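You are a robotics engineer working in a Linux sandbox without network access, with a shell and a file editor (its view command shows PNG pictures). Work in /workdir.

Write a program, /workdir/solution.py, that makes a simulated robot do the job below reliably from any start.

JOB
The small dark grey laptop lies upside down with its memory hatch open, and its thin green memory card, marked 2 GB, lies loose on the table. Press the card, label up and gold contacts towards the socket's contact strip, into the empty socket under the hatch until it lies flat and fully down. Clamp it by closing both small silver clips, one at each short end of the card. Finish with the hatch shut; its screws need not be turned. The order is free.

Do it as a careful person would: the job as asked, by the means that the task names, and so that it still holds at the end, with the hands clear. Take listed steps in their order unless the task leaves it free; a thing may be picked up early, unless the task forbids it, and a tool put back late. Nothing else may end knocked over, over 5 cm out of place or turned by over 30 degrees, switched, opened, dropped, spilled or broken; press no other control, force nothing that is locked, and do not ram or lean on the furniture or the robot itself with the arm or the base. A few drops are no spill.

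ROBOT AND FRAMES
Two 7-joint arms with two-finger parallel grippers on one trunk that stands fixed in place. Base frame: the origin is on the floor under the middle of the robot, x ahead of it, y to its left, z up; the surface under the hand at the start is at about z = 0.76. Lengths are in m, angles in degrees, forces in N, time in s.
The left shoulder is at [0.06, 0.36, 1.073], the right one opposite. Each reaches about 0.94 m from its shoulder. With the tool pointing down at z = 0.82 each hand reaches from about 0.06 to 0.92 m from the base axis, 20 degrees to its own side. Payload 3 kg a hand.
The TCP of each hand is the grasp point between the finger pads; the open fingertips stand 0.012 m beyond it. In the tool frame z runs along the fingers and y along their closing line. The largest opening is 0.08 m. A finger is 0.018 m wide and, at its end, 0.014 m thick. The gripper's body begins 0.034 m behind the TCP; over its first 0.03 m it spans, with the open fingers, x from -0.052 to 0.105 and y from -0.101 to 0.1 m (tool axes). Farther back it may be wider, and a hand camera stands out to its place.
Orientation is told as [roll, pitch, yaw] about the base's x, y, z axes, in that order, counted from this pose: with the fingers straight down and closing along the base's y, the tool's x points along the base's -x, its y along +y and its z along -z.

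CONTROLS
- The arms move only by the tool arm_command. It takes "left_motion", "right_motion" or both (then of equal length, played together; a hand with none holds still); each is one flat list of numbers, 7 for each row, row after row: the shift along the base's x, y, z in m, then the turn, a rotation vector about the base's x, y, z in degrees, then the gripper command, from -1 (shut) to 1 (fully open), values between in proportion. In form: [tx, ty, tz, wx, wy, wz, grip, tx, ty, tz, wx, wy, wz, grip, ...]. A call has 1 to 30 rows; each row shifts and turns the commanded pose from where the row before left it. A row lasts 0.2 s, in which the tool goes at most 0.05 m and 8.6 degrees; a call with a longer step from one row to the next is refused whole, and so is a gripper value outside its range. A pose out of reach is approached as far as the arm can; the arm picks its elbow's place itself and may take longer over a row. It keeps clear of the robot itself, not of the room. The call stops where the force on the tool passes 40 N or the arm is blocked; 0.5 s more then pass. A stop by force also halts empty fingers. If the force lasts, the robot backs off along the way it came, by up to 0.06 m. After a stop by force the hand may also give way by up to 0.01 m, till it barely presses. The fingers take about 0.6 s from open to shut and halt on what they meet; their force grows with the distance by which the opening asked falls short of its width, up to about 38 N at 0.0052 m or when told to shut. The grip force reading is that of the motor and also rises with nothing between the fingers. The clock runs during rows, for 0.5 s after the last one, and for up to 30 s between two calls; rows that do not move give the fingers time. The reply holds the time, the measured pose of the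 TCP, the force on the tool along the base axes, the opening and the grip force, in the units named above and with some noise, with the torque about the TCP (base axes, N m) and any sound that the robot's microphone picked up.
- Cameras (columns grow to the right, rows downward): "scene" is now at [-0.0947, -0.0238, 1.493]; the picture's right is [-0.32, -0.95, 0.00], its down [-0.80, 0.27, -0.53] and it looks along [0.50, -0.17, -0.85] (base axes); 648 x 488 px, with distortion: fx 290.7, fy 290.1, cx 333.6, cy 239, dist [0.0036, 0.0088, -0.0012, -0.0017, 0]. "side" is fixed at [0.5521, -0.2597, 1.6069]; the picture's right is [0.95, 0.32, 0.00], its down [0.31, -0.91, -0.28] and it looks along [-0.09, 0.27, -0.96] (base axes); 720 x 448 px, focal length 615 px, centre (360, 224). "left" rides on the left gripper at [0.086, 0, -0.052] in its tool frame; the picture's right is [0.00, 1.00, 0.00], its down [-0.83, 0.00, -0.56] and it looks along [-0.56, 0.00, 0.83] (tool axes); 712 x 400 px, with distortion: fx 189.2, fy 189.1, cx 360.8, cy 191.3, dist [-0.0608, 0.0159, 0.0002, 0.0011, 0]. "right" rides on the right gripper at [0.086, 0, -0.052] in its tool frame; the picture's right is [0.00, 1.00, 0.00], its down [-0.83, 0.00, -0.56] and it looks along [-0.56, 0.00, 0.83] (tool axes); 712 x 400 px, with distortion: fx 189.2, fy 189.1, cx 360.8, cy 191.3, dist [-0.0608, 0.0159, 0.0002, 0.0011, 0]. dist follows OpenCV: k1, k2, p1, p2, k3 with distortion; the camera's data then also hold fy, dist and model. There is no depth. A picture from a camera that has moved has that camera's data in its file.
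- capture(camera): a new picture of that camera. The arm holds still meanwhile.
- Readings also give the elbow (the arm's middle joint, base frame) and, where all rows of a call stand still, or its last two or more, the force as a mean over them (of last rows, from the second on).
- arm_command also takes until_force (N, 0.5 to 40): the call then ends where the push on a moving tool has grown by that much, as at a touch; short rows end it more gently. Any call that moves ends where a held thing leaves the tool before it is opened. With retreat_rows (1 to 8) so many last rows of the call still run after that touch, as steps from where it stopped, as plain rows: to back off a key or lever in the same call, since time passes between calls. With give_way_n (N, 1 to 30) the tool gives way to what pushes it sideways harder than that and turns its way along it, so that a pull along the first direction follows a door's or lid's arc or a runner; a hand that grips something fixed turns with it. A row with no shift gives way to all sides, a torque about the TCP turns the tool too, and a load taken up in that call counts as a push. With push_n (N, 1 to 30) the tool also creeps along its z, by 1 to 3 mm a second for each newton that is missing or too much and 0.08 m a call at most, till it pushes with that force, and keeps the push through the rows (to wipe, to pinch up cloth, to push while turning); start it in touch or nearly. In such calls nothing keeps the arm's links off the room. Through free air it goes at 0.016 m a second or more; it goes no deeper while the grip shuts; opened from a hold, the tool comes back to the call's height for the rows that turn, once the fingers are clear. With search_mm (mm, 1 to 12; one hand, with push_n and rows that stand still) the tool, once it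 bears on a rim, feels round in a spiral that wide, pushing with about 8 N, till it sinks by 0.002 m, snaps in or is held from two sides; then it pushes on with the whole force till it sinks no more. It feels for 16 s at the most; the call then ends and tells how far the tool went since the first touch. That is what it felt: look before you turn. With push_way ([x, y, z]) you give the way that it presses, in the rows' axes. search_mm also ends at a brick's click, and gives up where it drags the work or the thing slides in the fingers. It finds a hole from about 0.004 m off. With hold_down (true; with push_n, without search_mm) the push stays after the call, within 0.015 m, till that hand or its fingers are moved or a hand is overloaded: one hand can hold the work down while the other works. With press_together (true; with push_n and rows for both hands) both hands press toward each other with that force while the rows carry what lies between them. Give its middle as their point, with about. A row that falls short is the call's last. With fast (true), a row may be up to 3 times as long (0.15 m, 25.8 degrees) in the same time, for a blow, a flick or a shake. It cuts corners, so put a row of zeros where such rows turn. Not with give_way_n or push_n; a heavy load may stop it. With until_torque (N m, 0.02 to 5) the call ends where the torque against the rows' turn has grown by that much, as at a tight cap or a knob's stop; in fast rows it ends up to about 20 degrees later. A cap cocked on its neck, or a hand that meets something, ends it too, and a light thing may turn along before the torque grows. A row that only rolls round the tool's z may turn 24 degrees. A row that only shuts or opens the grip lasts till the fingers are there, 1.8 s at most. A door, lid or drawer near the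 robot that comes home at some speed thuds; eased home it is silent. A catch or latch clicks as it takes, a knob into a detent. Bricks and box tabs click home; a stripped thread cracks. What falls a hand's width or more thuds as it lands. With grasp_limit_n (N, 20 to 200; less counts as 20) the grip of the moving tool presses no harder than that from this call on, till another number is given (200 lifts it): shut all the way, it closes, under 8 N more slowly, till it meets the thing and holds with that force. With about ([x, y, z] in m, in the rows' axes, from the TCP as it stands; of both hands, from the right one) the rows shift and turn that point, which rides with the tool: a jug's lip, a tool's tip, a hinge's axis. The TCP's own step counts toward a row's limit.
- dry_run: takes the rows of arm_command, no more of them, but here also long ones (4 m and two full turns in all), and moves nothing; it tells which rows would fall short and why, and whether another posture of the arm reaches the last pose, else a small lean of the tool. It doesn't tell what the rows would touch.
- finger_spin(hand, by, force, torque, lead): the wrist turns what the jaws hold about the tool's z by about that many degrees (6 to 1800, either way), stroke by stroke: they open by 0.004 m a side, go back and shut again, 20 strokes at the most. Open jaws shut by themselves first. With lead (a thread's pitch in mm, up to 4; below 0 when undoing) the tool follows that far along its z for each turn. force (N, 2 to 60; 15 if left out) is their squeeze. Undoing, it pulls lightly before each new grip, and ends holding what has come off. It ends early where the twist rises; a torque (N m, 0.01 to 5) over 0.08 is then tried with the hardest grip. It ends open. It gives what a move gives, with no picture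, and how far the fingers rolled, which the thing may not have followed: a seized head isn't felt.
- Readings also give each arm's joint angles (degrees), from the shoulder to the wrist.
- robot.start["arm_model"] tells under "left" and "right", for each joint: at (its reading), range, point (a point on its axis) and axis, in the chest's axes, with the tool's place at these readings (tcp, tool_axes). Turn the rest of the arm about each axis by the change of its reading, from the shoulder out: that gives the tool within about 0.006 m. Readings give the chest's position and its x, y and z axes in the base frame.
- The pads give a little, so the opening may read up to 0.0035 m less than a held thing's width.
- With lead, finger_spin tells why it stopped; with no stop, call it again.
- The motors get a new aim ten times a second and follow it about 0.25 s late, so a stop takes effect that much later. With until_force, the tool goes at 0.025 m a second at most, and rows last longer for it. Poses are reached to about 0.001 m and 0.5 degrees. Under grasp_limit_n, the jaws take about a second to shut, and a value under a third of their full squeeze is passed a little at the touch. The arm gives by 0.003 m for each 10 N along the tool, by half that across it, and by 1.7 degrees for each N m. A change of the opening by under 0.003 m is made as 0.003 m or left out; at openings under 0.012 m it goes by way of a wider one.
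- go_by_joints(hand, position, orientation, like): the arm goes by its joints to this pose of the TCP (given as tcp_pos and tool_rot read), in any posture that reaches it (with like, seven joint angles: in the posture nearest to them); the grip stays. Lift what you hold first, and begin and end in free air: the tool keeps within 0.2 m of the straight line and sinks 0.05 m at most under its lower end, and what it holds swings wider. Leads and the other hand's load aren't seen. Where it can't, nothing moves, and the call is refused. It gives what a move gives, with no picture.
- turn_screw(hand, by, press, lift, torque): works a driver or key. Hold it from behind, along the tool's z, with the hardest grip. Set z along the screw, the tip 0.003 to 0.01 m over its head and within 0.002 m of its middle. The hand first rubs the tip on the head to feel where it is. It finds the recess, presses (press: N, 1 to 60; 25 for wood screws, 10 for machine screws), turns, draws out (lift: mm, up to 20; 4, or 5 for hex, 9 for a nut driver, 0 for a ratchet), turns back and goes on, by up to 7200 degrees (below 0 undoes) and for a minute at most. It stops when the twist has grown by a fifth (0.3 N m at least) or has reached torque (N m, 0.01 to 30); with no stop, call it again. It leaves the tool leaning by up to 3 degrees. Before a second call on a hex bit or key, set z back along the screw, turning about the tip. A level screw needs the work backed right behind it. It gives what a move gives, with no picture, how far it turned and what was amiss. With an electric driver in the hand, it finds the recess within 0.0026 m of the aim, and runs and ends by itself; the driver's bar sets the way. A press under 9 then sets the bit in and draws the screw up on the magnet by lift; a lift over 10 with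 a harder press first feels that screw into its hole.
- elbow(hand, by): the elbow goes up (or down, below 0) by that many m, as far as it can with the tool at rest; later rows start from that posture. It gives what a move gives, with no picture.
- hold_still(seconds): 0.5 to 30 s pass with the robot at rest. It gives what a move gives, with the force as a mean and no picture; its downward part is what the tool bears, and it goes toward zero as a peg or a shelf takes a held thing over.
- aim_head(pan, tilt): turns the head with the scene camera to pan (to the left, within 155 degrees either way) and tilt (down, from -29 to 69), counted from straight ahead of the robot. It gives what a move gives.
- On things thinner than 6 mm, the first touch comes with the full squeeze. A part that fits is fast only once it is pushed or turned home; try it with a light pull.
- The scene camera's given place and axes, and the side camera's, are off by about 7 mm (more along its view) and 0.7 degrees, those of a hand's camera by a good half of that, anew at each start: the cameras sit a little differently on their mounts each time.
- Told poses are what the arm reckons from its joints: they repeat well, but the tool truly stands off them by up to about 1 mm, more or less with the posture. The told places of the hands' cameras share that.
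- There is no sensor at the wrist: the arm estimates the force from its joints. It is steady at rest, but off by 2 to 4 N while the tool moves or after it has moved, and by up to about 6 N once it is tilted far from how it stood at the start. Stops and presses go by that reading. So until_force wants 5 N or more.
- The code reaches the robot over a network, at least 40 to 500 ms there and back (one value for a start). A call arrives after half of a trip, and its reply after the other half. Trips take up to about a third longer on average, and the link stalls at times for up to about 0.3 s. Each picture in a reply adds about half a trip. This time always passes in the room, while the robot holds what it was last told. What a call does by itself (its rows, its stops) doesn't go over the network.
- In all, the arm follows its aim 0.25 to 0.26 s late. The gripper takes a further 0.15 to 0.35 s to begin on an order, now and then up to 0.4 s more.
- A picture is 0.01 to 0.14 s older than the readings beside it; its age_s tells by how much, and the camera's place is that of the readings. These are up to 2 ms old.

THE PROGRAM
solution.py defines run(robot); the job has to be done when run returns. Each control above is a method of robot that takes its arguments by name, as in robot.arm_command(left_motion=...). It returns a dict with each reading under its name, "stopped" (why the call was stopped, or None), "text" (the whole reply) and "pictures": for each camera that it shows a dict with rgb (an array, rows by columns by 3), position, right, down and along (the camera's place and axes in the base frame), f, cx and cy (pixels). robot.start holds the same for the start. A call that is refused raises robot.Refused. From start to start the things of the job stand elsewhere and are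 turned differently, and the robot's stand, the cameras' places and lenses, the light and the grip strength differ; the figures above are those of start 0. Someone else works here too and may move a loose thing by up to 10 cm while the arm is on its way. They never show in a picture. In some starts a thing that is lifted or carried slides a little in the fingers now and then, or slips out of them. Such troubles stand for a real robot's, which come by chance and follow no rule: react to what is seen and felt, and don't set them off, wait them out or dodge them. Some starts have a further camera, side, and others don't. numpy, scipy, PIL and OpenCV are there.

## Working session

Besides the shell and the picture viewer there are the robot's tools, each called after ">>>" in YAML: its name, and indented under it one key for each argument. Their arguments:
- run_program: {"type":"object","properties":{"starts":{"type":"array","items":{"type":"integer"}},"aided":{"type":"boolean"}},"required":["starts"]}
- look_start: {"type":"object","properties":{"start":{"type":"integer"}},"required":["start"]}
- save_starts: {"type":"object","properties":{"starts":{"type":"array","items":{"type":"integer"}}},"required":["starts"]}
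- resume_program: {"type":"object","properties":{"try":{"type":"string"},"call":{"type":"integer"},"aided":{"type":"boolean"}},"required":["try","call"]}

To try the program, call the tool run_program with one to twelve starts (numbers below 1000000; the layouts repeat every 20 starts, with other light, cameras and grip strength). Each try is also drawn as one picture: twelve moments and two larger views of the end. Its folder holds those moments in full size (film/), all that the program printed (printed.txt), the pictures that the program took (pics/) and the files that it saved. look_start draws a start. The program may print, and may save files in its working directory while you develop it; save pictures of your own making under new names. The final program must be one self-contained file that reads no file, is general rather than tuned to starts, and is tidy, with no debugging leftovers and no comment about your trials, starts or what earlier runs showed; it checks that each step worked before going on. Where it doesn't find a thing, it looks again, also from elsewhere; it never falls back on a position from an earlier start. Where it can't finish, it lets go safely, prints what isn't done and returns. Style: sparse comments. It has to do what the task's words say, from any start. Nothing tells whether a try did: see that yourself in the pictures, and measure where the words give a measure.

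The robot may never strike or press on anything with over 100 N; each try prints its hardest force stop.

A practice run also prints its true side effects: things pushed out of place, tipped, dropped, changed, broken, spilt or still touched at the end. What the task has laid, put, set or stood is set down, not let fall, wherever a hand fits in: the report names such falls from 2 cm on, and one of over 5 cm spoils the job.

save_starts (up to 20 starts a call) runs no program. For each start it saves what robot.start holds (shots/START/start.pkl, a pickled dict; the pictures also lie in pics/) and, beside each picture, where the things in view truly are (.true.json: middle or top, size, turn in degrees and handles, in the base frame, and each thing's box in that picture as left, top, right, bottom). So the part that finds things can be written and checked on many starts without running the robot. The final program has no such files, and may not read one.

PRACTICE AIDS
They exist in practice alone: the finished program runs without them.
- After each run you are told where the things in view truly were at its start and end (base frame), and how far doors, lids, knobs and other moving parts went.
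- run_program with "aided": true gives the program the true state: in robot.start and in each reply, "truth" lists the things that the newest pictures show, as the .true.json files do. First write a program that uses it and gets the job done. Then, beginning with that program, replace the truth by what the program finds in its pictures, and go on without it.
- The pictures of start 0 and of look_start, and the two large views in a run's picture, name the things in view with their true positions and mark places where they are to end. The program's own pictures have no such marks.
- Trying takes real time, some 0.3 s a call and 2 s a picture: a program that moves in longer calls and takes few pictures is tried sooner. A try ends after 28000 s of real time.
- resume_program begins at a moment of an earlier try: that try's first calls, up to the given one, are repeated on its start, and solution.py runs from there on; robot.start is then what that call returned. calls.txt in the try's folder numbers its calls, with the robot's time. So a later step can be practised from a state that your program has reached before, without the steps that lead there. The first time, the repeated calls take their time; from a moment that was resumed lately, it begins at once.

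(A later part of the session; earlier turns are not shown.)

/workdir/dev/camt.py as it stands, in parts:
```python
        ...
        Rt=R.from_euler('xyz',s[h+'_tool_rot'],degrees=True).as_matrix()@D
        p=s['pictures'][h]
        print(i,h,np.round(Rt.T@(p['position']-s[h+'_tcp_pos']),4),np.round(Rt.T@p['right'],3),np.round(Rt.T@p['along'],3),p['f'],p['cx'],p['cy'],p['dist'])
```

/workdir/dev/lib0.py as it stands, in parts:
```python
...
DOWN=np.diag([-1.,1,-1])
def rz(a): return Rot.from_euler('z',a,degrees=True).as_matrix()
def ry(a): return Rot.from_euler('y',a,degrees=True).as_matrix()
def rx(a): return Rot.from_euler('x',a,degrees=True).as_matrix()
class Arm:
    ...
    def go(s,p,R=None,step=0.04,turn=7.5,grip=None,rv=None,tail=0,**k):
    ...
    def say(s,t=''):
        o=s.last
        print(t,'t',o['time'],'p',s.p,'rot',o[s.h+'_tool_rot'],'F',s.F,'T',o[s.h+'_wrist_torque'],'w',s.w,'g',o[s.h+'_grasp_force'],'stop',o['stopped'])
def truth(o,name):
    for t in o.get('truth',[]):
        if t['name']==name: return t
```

View /workdir/dev/a.png

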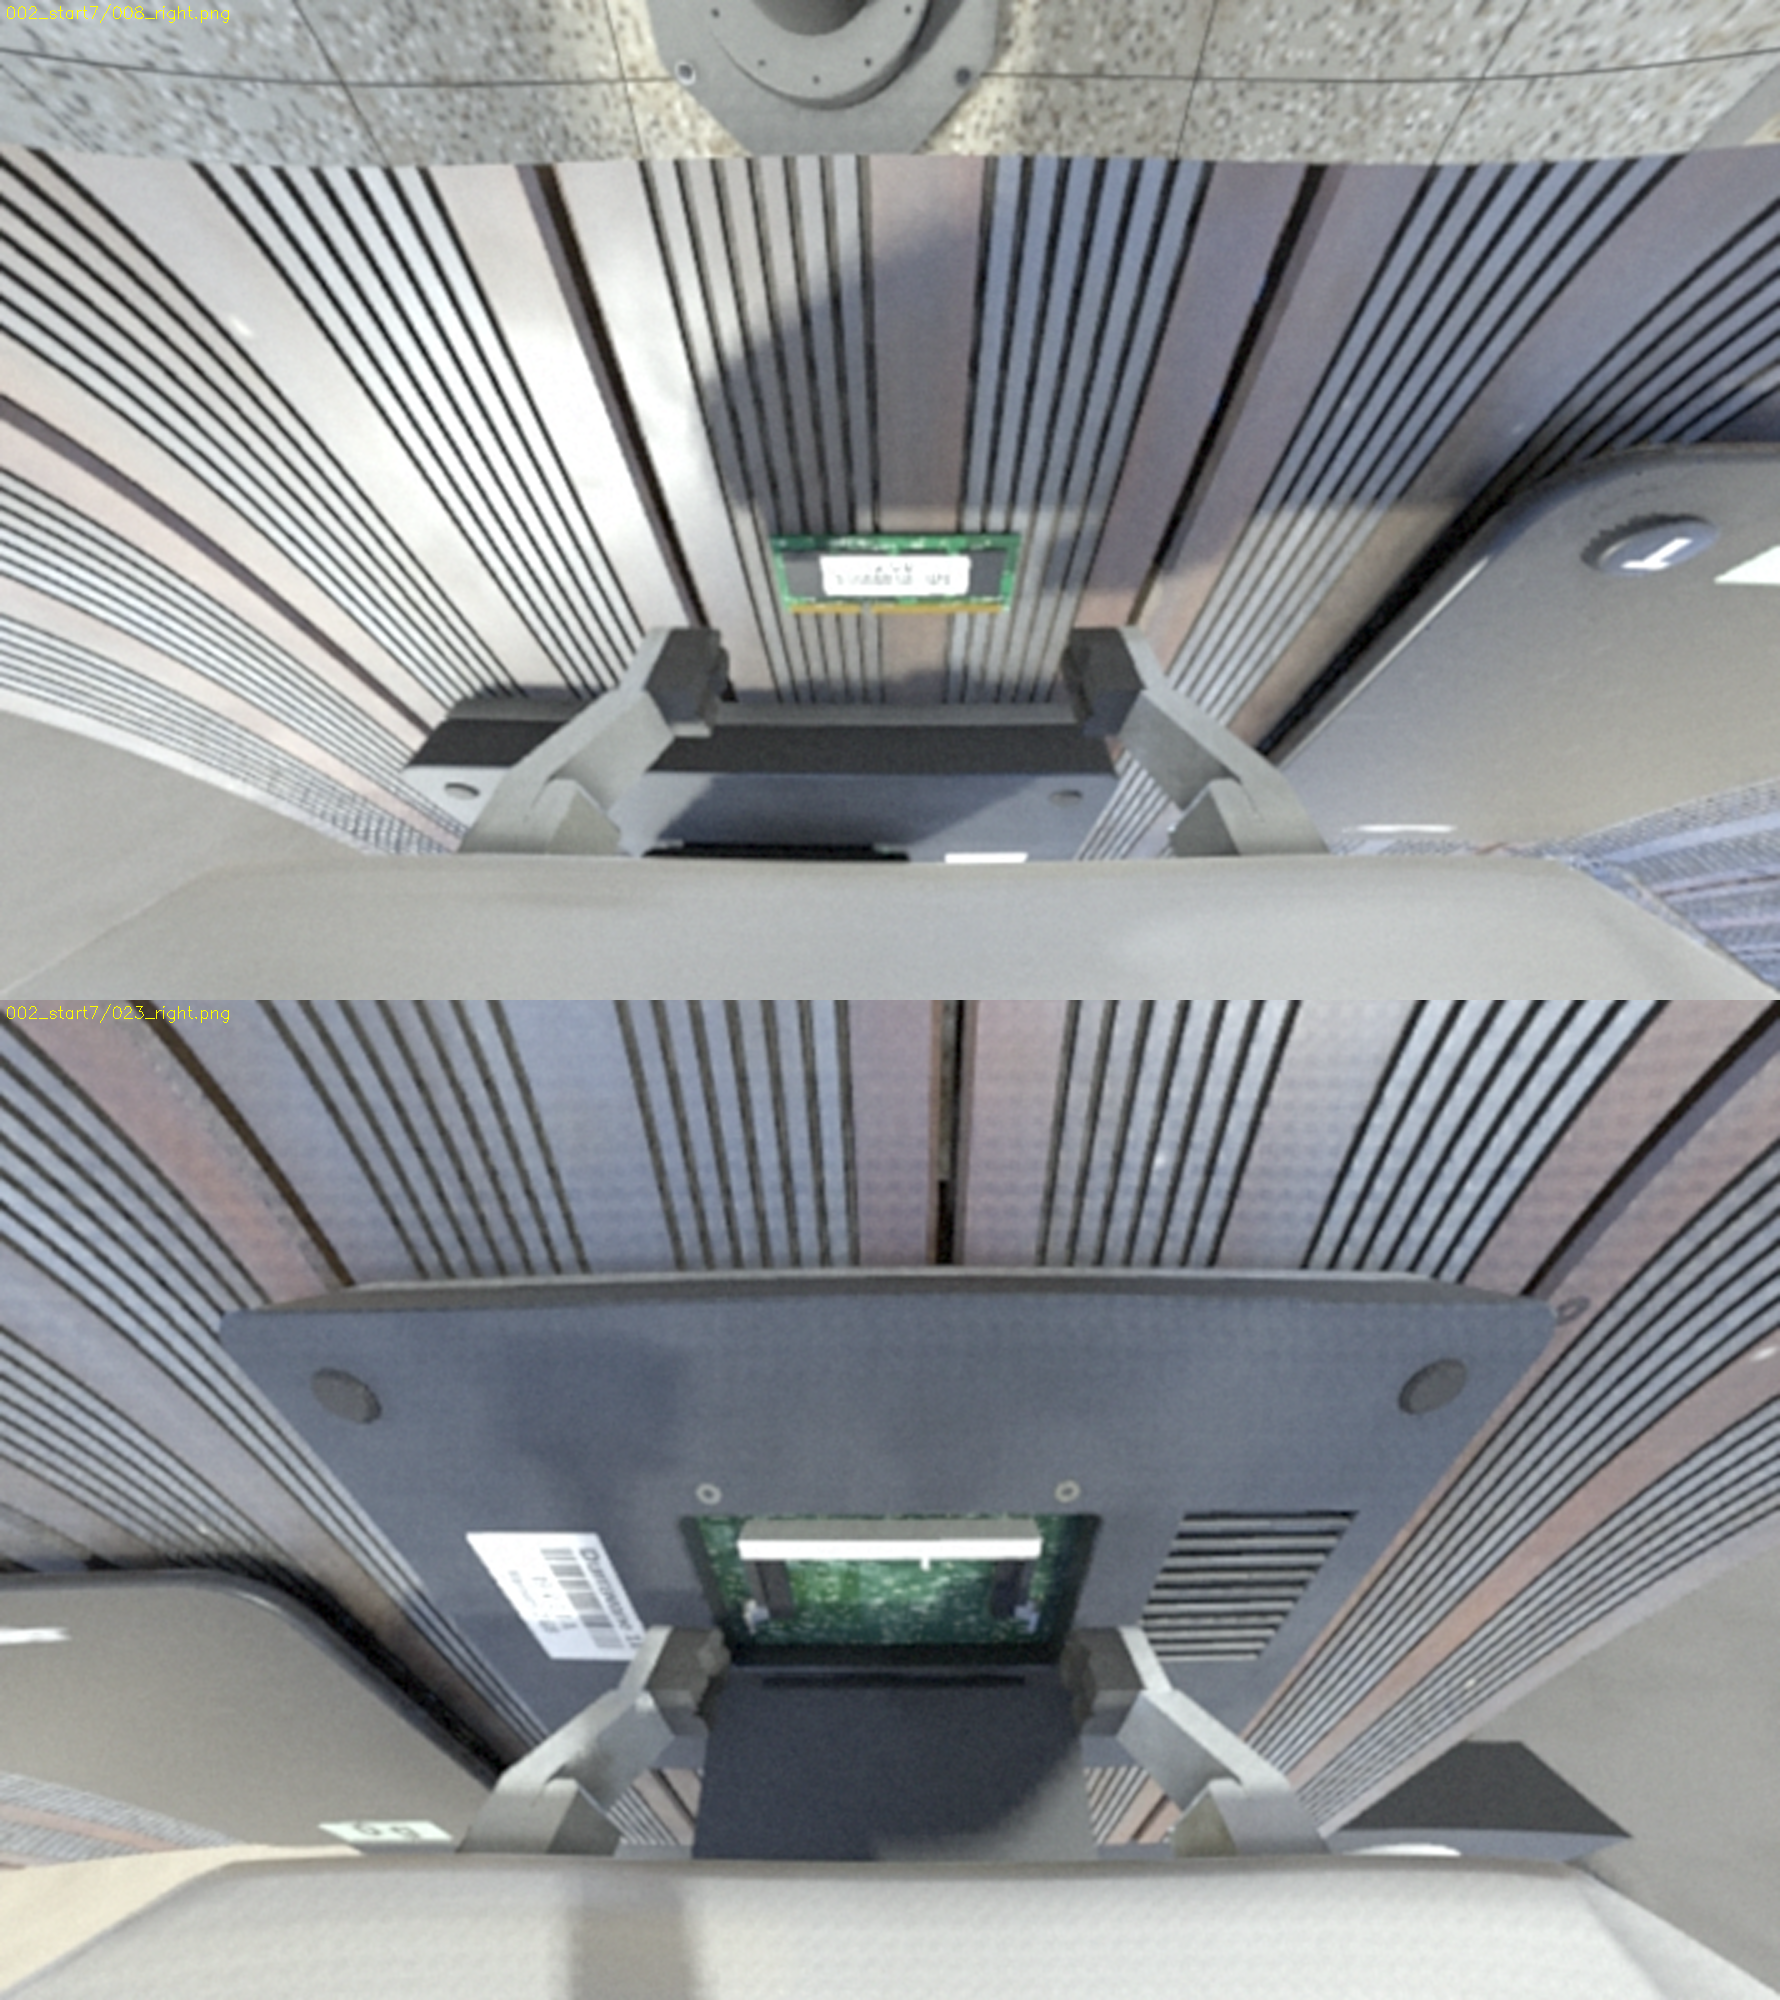

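View /workdir/dev/b.png

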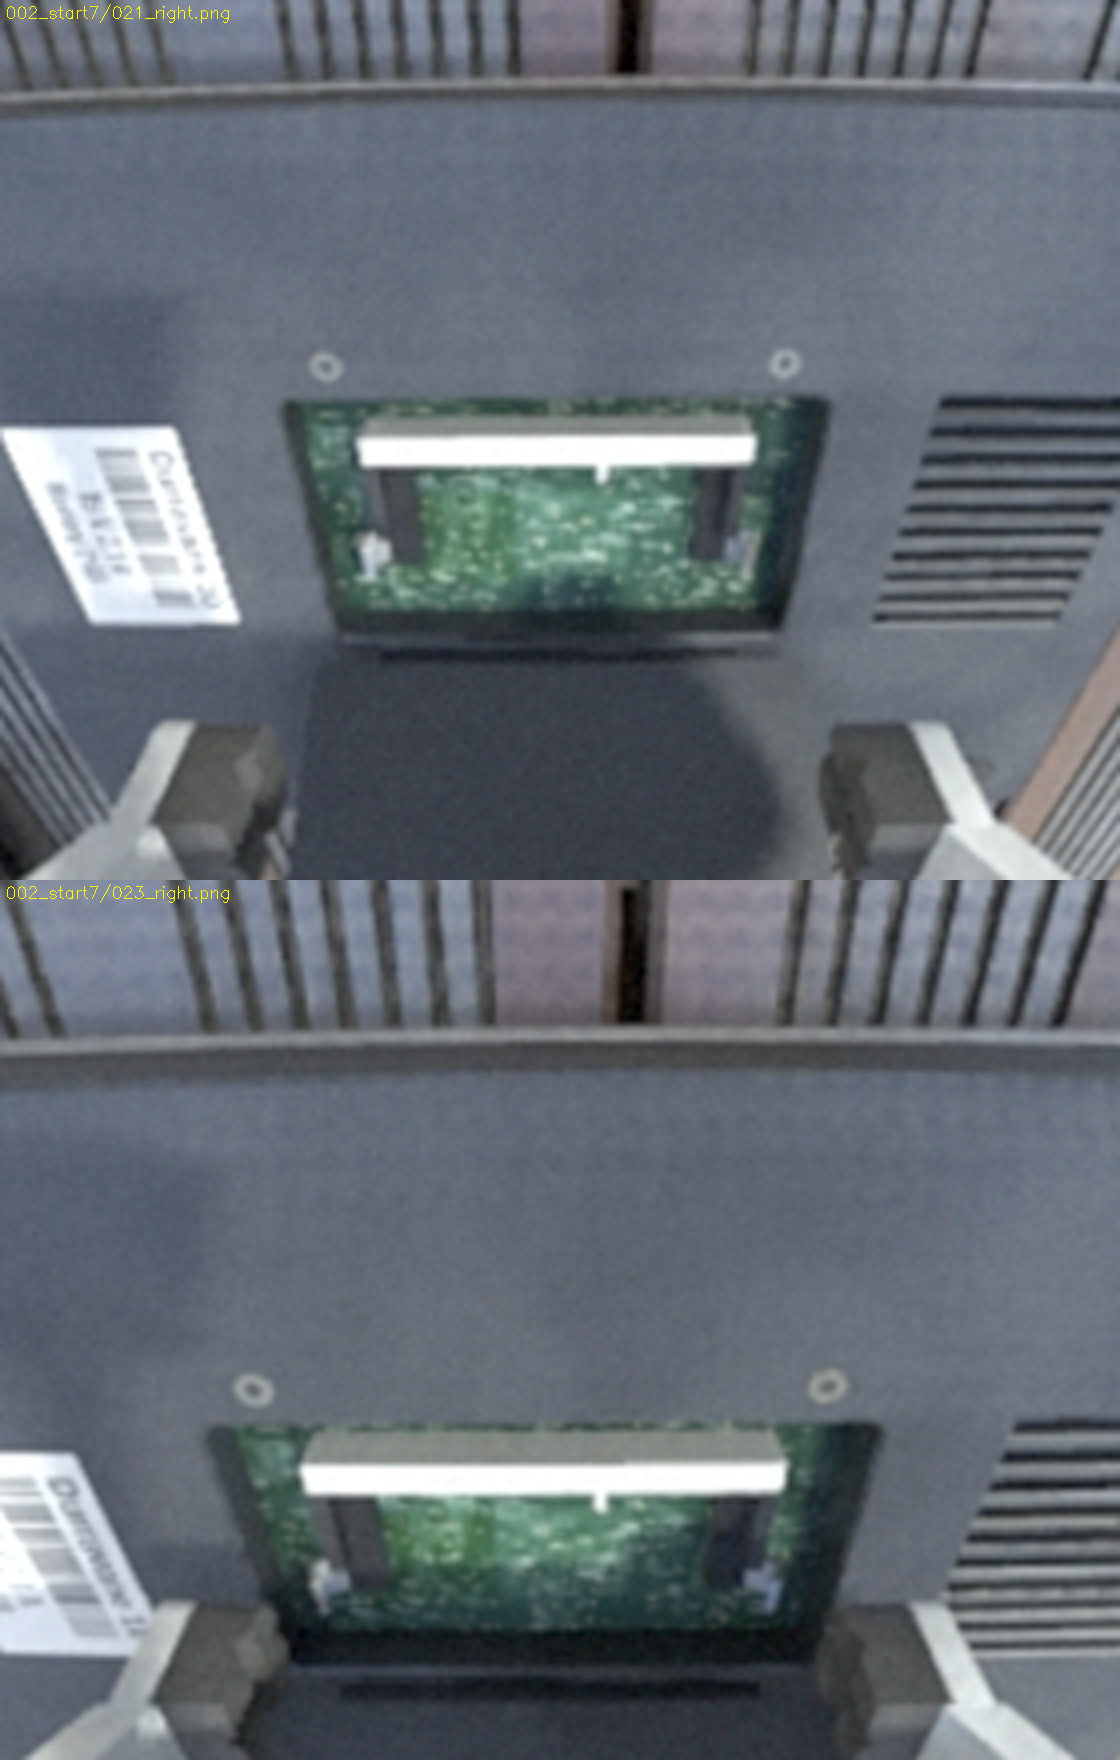

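```bash
cd /workdir; cat > dev/e2.py <<'E'
CAM=np.array([0.087,0,-0.0515])
def run(robot):
    L=np.array(truth(robot.start,'small laptop')['centre']); L[2]=0
    C=L+[-0.16,0.05,0]
    a=Arm(robot,'right'); l=Arm(robot,'left')
    o=l.go([0.45,0.45,1.12])
    log=[]
    def snap(n):
        o=robot.capture(camera='right'); a.say(n); log.append((n,o))
    def camgo(c,yaw,tilt=0,roll=0):
        R=rz(yaw)@rx(roll)@ry(tilt)@DOWN
        o=a.go(np.array(c)-R@CAM,R,tail=1)
        snap(f'{c} {yaw} {tilt}')
    a.go(C+[0,0,0.97]); snap('card hi')
    a.go(C+[0.0,0,0.86]); snap('card')
    a.go(C+[0.0,0,0.78]); snap('card')
    a.go(C+[-0.03,0,0.78]); snap('card')
    a.go(C+[-0.03,0,0.96])
    a.go(C+[0,0,0.96],rv=[0,0,90]); snap('c90')
    a.go(C+[-0.02,0.06,0.94]); snap('c90')
    a.go(L+[0.0,0,0.96]); snap('lap90')
    a.go(L+[0.09,0.0,0.92]); snap('lap90')
    a.go(L+[0.09,0.02,0.85]); snap('lap90')
    a.go(L+[0.09,0.0,0.95])
    a.go(L+[0.0,0,0.96],rv=[0,0,90]); snap('lap180')
    a.go(L+[0.0,0,0.89]); snap('lap180')
    for p in [[0.0,0,0.83],[0.0,0,0.802],[0.0,-0.04,0.802],[0.0,0.04,0.802],[0.03,0.04,0.802],[0.03,0,0.802],[0.03,-0.04,0.802]]:
        a.go(L+p,rz(180)@DOWN); snap(str(p))
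    a.go(L+[0.03,0,0.83])
    a.go(L+[0.02,0,0.803],ry(20)@rz(180)@DOWN); snap('t20')
    a.go(L+[0.0,0,0.803],ry(20)@rz(180)@DOWN); snap('t20')
    a.go(L+[0.0,-0.035,0.803],ry(20)@rz(180)@DOWN); snap('t20')
    a.go(L+[0.0,0.035,0.803],ry(20)@rz(180)@DOWN); snap('t20')
    a.go(L+[0.06,0.03,0.83],rz(180)@DOWN)
    a.go(L+[0.06,0.04,0.83],rz(135)@DOWN); snap('135')
    a.go(L+[0.04,0.06,0.805],rz(135)@DOWN); snap('135')
    a.go(L+[0.06,0.03,0.84],rz(135)@DOWN)
    a.go(L+[0.06,-0.03,0.84],rz(180)@DOWN)
    a.go(L+[0.06,-0.04,0.83],rz(225)@DOWN); snap('225')
    a.go(L+[0.04,-0.06,0.805],rz(225)@DOWN); snap('225')
    a.go(L+[0.06,-0.03,0.97],rz(225)@DOWN)
    a.go(L+[0.06,0,0.97],rz(180)@DOWN)
    a.go(L+[0.08,0,0.97],rv=[0,0,-180]); snap('0')
    a.go(L+[0.10,0,0.90],DOWN); snap('0')
    a.go(L+[0.10,0,0.85],DOWN); snap('0')
    a.go(L+[0.10,0,0.81],DOWN); snap('0')
    a.go(L+[0.10,0.04,0.81],DOWN); snap('0')
    a.go(L+[0.10,-0.04,0.81],DOWN); snap('0')
    pickle.dump(log,open('log.pkl','wb'))
E
cat dev/lib0.py dev/e2.py > solution.py
```

```text
(no output)
```

>>> run_program:
  starts: [7]
  aided: true

```text
start 7: the program ran to its end; ended at 70 s after 73 calls; force stops 0; side effects: none; picture: runs/003_start7/film.png
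truly, at the start (base frame, m): small laptop middle [0.47, 0.05, 0.773], turned 90.0 degrees; right memory clip middle [0.472, 0.09, 0.782], turned to 65.0 degrees (shut 0.0, open 65.0); memory hatch middle [0.425, 0.05, 0.825], turned to 118.2 degrees (shut 0.0, open 120.0); pliers middle [0.697, -0.067, 0.768], turned 100.0 degrees; drinking glass middle [0.58, 0.51, 0.815], turned 90.0 degrees; kitchen scale middle [0.37, 0.33, 0.769], turned -90.0 degrees; spray bottle middle [0.88, -0.15, 0.895], turned 120.0 degrees; water beaker middle [0.71, 0.52, 0.825], turned 90.0 degrees; memory module middle [0.31, 0.1, 0.762], turned 90.0 degrees; microfibre cloth middle [0.799, 0.251, 0.763], its own corners [[0.976, 0.094, 0.763], [0.955, 0.417, 0.764], [0.632, 0.402, 0.763], [0.653, 0.08, 0.765]], 100% lying open; kitchen scale tare button middle [0.284, 0.275, 0.779], slid to -0.0 (shut 0.0, open 0.002)
truly, at the end (base frame, m): small laptop middle [0.47, 0.05, 0.773], turned 90.0 degrees; left memory clip middle [0.472, 0.011, 0.782], turned to 65.0 degrees (shut 0.0, open 65.0); right memory clip middle [0.472, 0.09, 0.782], turned to 65.0 degrees (shut 0.0, open 65.0); memory hatch middle [0.425, 0.05, 0.825], turned to 118.2 degrees (shut 0.0, open 120.0); pliers middle [0.697, -0.067, 0.768], turned 100.0 degrees; memory module middle [0.31, 0.1, 0.762], turned 90.0 degrees; microfibre cloth middle [0.799, 0.251, 0.763], its own corners [[0.976, 0.094, 0.763], [0.955, 0.417, 0.764], [0.632, 0.402, 0.763], [0.653, 0.08, 0.765]], 100% lying open; drinking glass middle [0.58, 0.51, 0.815], turned 90.0 degrees; spray bottle middle [0.88, -0.15, 0.895], turned 120.0 degrees; kitchen scale middle [0.37, 0.33, 0.769], turned -90.0 degrees; kitchen scale tare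 button middle [0.284, 0.275, 0.779], slid to -0.0 (shut 0.0, open 0.002); water beaker middle [0.71, 0.52, 0.825], turned 90.0 degrees; parts bin middle [0.55, 0.73, 0.797], turned 160.0 degrees
truly, parts that move: right memory clip turns from 0 (shut) to 65 (open) degrees: 65 at the start, 65 to 65 on the way, 65 at the end; memory hatch turns from 0 (shut) to 120 (open) degrees: 118.2 at the start, 118.2 to 118.2 on the way, 118.2 at the end; kitchen scale tare button slides from 0 (shut) to 2 (open) mm: -0 at the start, -0 to -0 on the way, -0 at the end; right hatch screw turns from 0 (shut) to 1440 (open) degrees: -0 at the start, -0 to -0 on the way, -0 at the end; left hatch screw turns from 0 (shut) to 1440 (open) degrees: -0 at the start, -0 to -0 on the way, -0 at the end; left memory clip turns from 0 (shut) to 65 (open) degrees: 65 at the start, 65 to 65 on the way, 65 at the end
6] rot [0.1, 0.3, -179.7] F [-3.3 -1.  -0.5] T [0.17, -0.24, 0.02] w 0.08 g 0.0 stop None
[0.0, -0.04, 0.802] t 29.1 p [0.4697 0.0109 0.8017] rot [-0.1, -0.3, 179.8] F [-2.8  1.1 -1.6] T [0.01, -0.04, 0.04] w 0.08 g 0.1 stop None
[0.0, 0.04, 0.802] t 31.1 p [0.4707 0.0885 0.8017] rot [0.2, 0.2, -179.8] F [-1.8  0.3  1.1] T [-0.02, -0.07, 0.02] w 0.08 g 0.1 stop None
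[0.03, 0.04, 0.802] t 32.9 p [0.4989 0.0906 0.8029] rot [-0.3, 0.2, 179.8] F [-2.1 -1.   0.4] T [0.05, -0.09, -0.06] w 0.08 g 0.0 stop None
[0.03, 0, 0.802] t 34.1 p [0.5003 0.0505 0.8014] rot [0.2, -0.2, 179.8] F [-0.4 -1.  -1.4] T [0.16, 0.08, -0.05] w 0.08 g 0.1 stop None
[0.03, -0.04, 0.802] t 35.6 p [0.5002 0.0096 0.802 ] rot [0.1, -0.1, -179.7] F [-1.   1.  -2.2] T [-0.26, 0.14, 0.06] w 0.08 g 0.0 stop None
t20 t 38.1 p [0.4902 0.0495 0.8034] rot [-0.3, -20.2, -180.0] F [-1.5 -1.4 -0.5] T [0.01, -0.05, 0.01] w 0.08 g 0.1 stop None
t20 t 39.1 p [0.4698 0.0496 0.8024] rot [0.0, -19.5, 179.9] F [-2.6 -0.1  0.3] T [-0.1, -0.22, 0.04] w 0.08 g 0.1 stop None
t20 t 40.4 p [0.4697 0.0156 0.8029] rot [0.1, -20.0, 179.8] F [-1.6  0.3  0. ] T [-0.08, -0.04, -0.02] w 0.08 g 0.1 stop None
t20 t 41.6 p [0.4708 0.0846 0.8035] rot [0.3, -20.1, -179.8] F [-0.8 -0.9 -1. ] T [0.07, 0.0, -0.04] w 0.08 g 0.0 stop None
135 t 45.1 p [0.5304 0.0899 0.8293] rot [0.1, -0.1, 135.0] F [-1.6 -1.4 -1.8] T [0.18, -0.03, -0.04] w 0.08 g 0.1 stop None
135 t 46.9 p [0.5099 0.1095 0.8044] rot [-0.2, 0.0, 135.2] F [0.5 1.1 0.4] T [-0.19, 0.16, -0.03] w 0.08 g 0.0 stop None
225 t 52.1 p [0.5298 0.01   0.8293] rot [0.1, -0.1, -135.0] F [-0.9 -0.2  2.3] T [-0.01, 0.26, -0.03] w 0.08 g 0.0 stop None
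225 t 53.1 p [ 0.51   -0.0101  0.8049] rot [0.2, 0.0, -135.3] F [-0.1  1.2  0.7] T [-0.1, 0.22, 0.0] w 0.08 g 0.1 stop None
0 t 62.5 p [0.5497 0.0502 0.9697] rot [0.4, -0.1, 0.1] F [-2.6  0.1 -0.9] T [-0.02, -0.16, -0.01] w 0.08 g 0.1 stop None
0 t 63.8 p [0.5701 0.0506 0.9002] rot [-0.2, 0.2, 0.3] F [-1.8  0.1  0.7] T [-0.12, -0.08, -0.03] w 0.08 g 0.0 stop None
0 t 65.0 p [0.5693 0.0493 0.85  ] rot [-0.1, -0.2, -0.1] F [0.2 0.1 0.1] T [-0.01, 0.15, 0.1] w 0.08 g 0.0 stop None
0 t 66.3 p [0.5704 0.0507 0.8096] rot [-0.1, -0.2, -0.1] F [-1.7 -0.7  1.1] T [0.1, -0.04, -0.02] w 0.08 g 0.0 stop None
0 t 67.5 p [0.5696 0.0898 0.8107] rot [0.2, 0.4, -0.1] F [-2.  -1.2 -0.6] T [0.13, -0.18, 0.03] w 0.08 g 0.0 stop None
0 t 69.5 p [0.5703 0.0107 0.8089] rot [-0.1, -0.2, -0.1] F [-0.9 -1.2 -0.7] T [0.11, 0.01, -0.01] w 0.08 g 0.1 stop None
```

```bash
cd /workdir; cat > dev/geo.py <<'E'
import numpy as np, cv2, pickle
from scipy.spatial.transform import Rotation as Rot
def camR(p): 
    M=np.array([p['right'],p['down'],p['along']],float)
    u,_,v=np.linalg.svd(M); return u@v
def pose(p,m=None):
    Rc=camR(p); c=np.array(p['position'],float)
    if m is not None:
        c=c+Rc.T@m[:3]; Rc=Rot.from_rotvec(m[3:6]).as_matrix().T@Rc
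    return Rc,c
def proj(p,X,m=None):
    Rc,c=pose(p,m)
    Y=(np.asarray(X,float)-c)@Rc.T
    x,y=Y[...,0]/Y[...,2],Y[...,1]/Y[...,2]
    k1,k2,p1,p2,k3=p.get('dist',np.zeros(5)); r=x*x+y*y
    g=1+k1*r+k2*r*r+k3*r**3
    return np.stack([p['f']*(x*g+2*p1*x*y+p2*(r+2*x*x))+p['cx'],p.get('fy',p['f'])*(y*g+p1*(r+2*y*y)+2*p2*x*y)+p['cy']],-1)
def ortho(p,c,half,res,z,m=None,gam=0.75):
    # up = +x, left = +y
    xs=c[0]+np.arange(half[0],-half[0],-res); ys=c[1]+np.arange(half[1],-half[1],-res)
    X=np.stack([*np.meshgrid(xs,ys,indexing='ij'),np.full((len(xs),len(ys)),z)],-1)
    uv=proj(p,X,m).astype(np.float32)
    im=cv2.remap(p['rgb'][:,:,::-1],uv[...,0],uv[...,1],cv2.INTER_CUBIC)
    return (255*(im/255.)**gam).astype(np.uint8)
def sheet(ims,cols):
    ims=list(ims)
    while len(ims)%cols: ims.append(ims[0]*0)
    return np.vstack([np.hstack(ims[i:i+cols]) for i in range(0,len(ims),cols)])
E
cat > dev/v1.py <<'E'
import sys; sys.path.insert(0,'dev')
from geo import *
log=pickle.load(open('runs/003_start7/log.pkl','rb'))
ims=[]
for i,(n,o) in enumerate(log):
    if i<7: continue
    im=ortho(o['pictures']['right'],[0.478,0.05],[0.04,0.06],0.00025,0.779)
    cv2.putText(im,f'{i} {n}',(5,18),0,0.55,(0,255,255),1); ims.append(im)
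cv2.imwrite('dev/a.png',sheet(ims,4))
E
python3 dev/v1.py
```

```text
(no output)
```

View /workdir/dev/a.png

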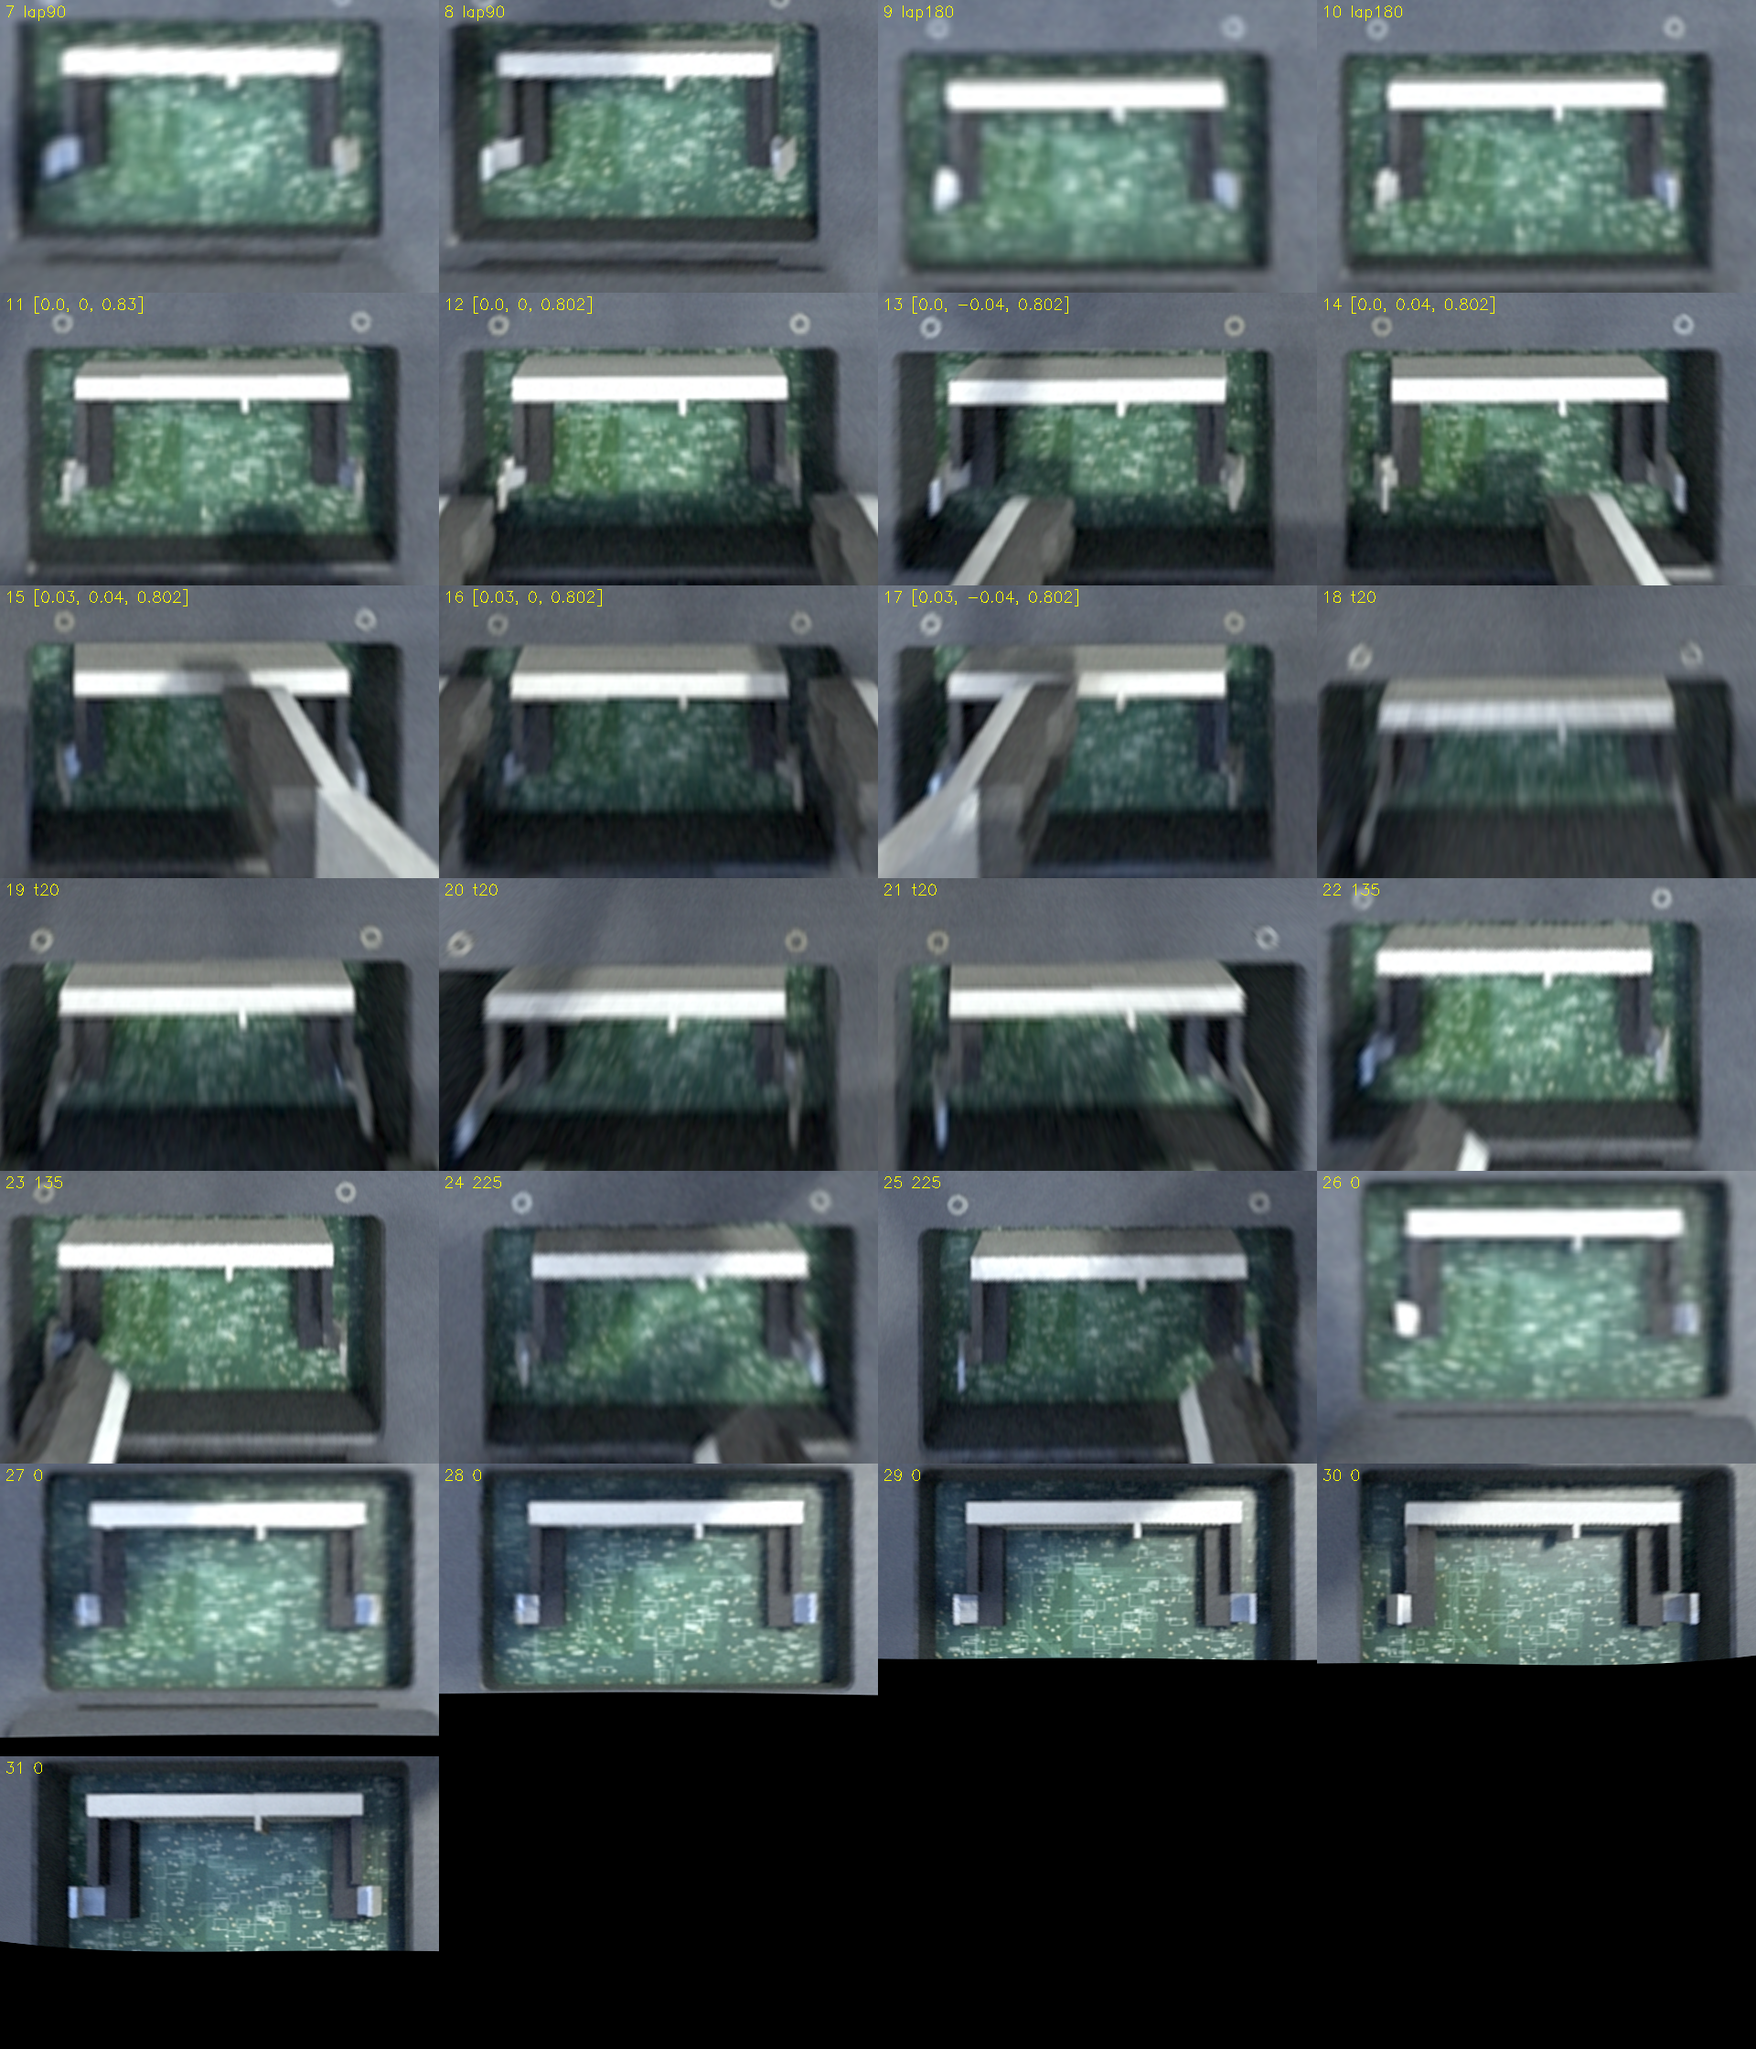

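```bash
cd /workdir; cat > dev/v2.py <<'E'
import sys; sys.path.insert(0,'dev')
from geo import *
log=pickle.load(open('runs/003_start7/log.pkl','rb'))
def crop(i,X,w,h,sc):
    p=log[i][1]['pictures']['right']; u,v=proj(p,X).astype(int)
    im=np.pad(p['rgb'][:,:,::-1],((300,300),(300,300),(0,0)))[300+v-h:300+v+h,300+u-w:300+u+w]
    im=(255*(im/255.)**0.65).astype(np.uint8)
    return cv2.resize(im,None,fx=sc,fy=sc,interpolation=cv2.INTER_CUBIC)
cv2.imwrite('dev/a.png',sheet([crop(i,[0.482,0.05,0.779],180,80,4) for i in (29,30,31)],1))
cv2.imwrite('dev/b.png',sheet([crop(i,[0.478,0.05,0.779],130,45,6) for i in (19,20,21)],1))
cv2.imwrite('dev/c.png',sheet([crop(i,[0.31,0.1,0.762],110,45,7) for i in (2,3)],1))
E
python3 dev/v2.py
```

```text
(no output)
```

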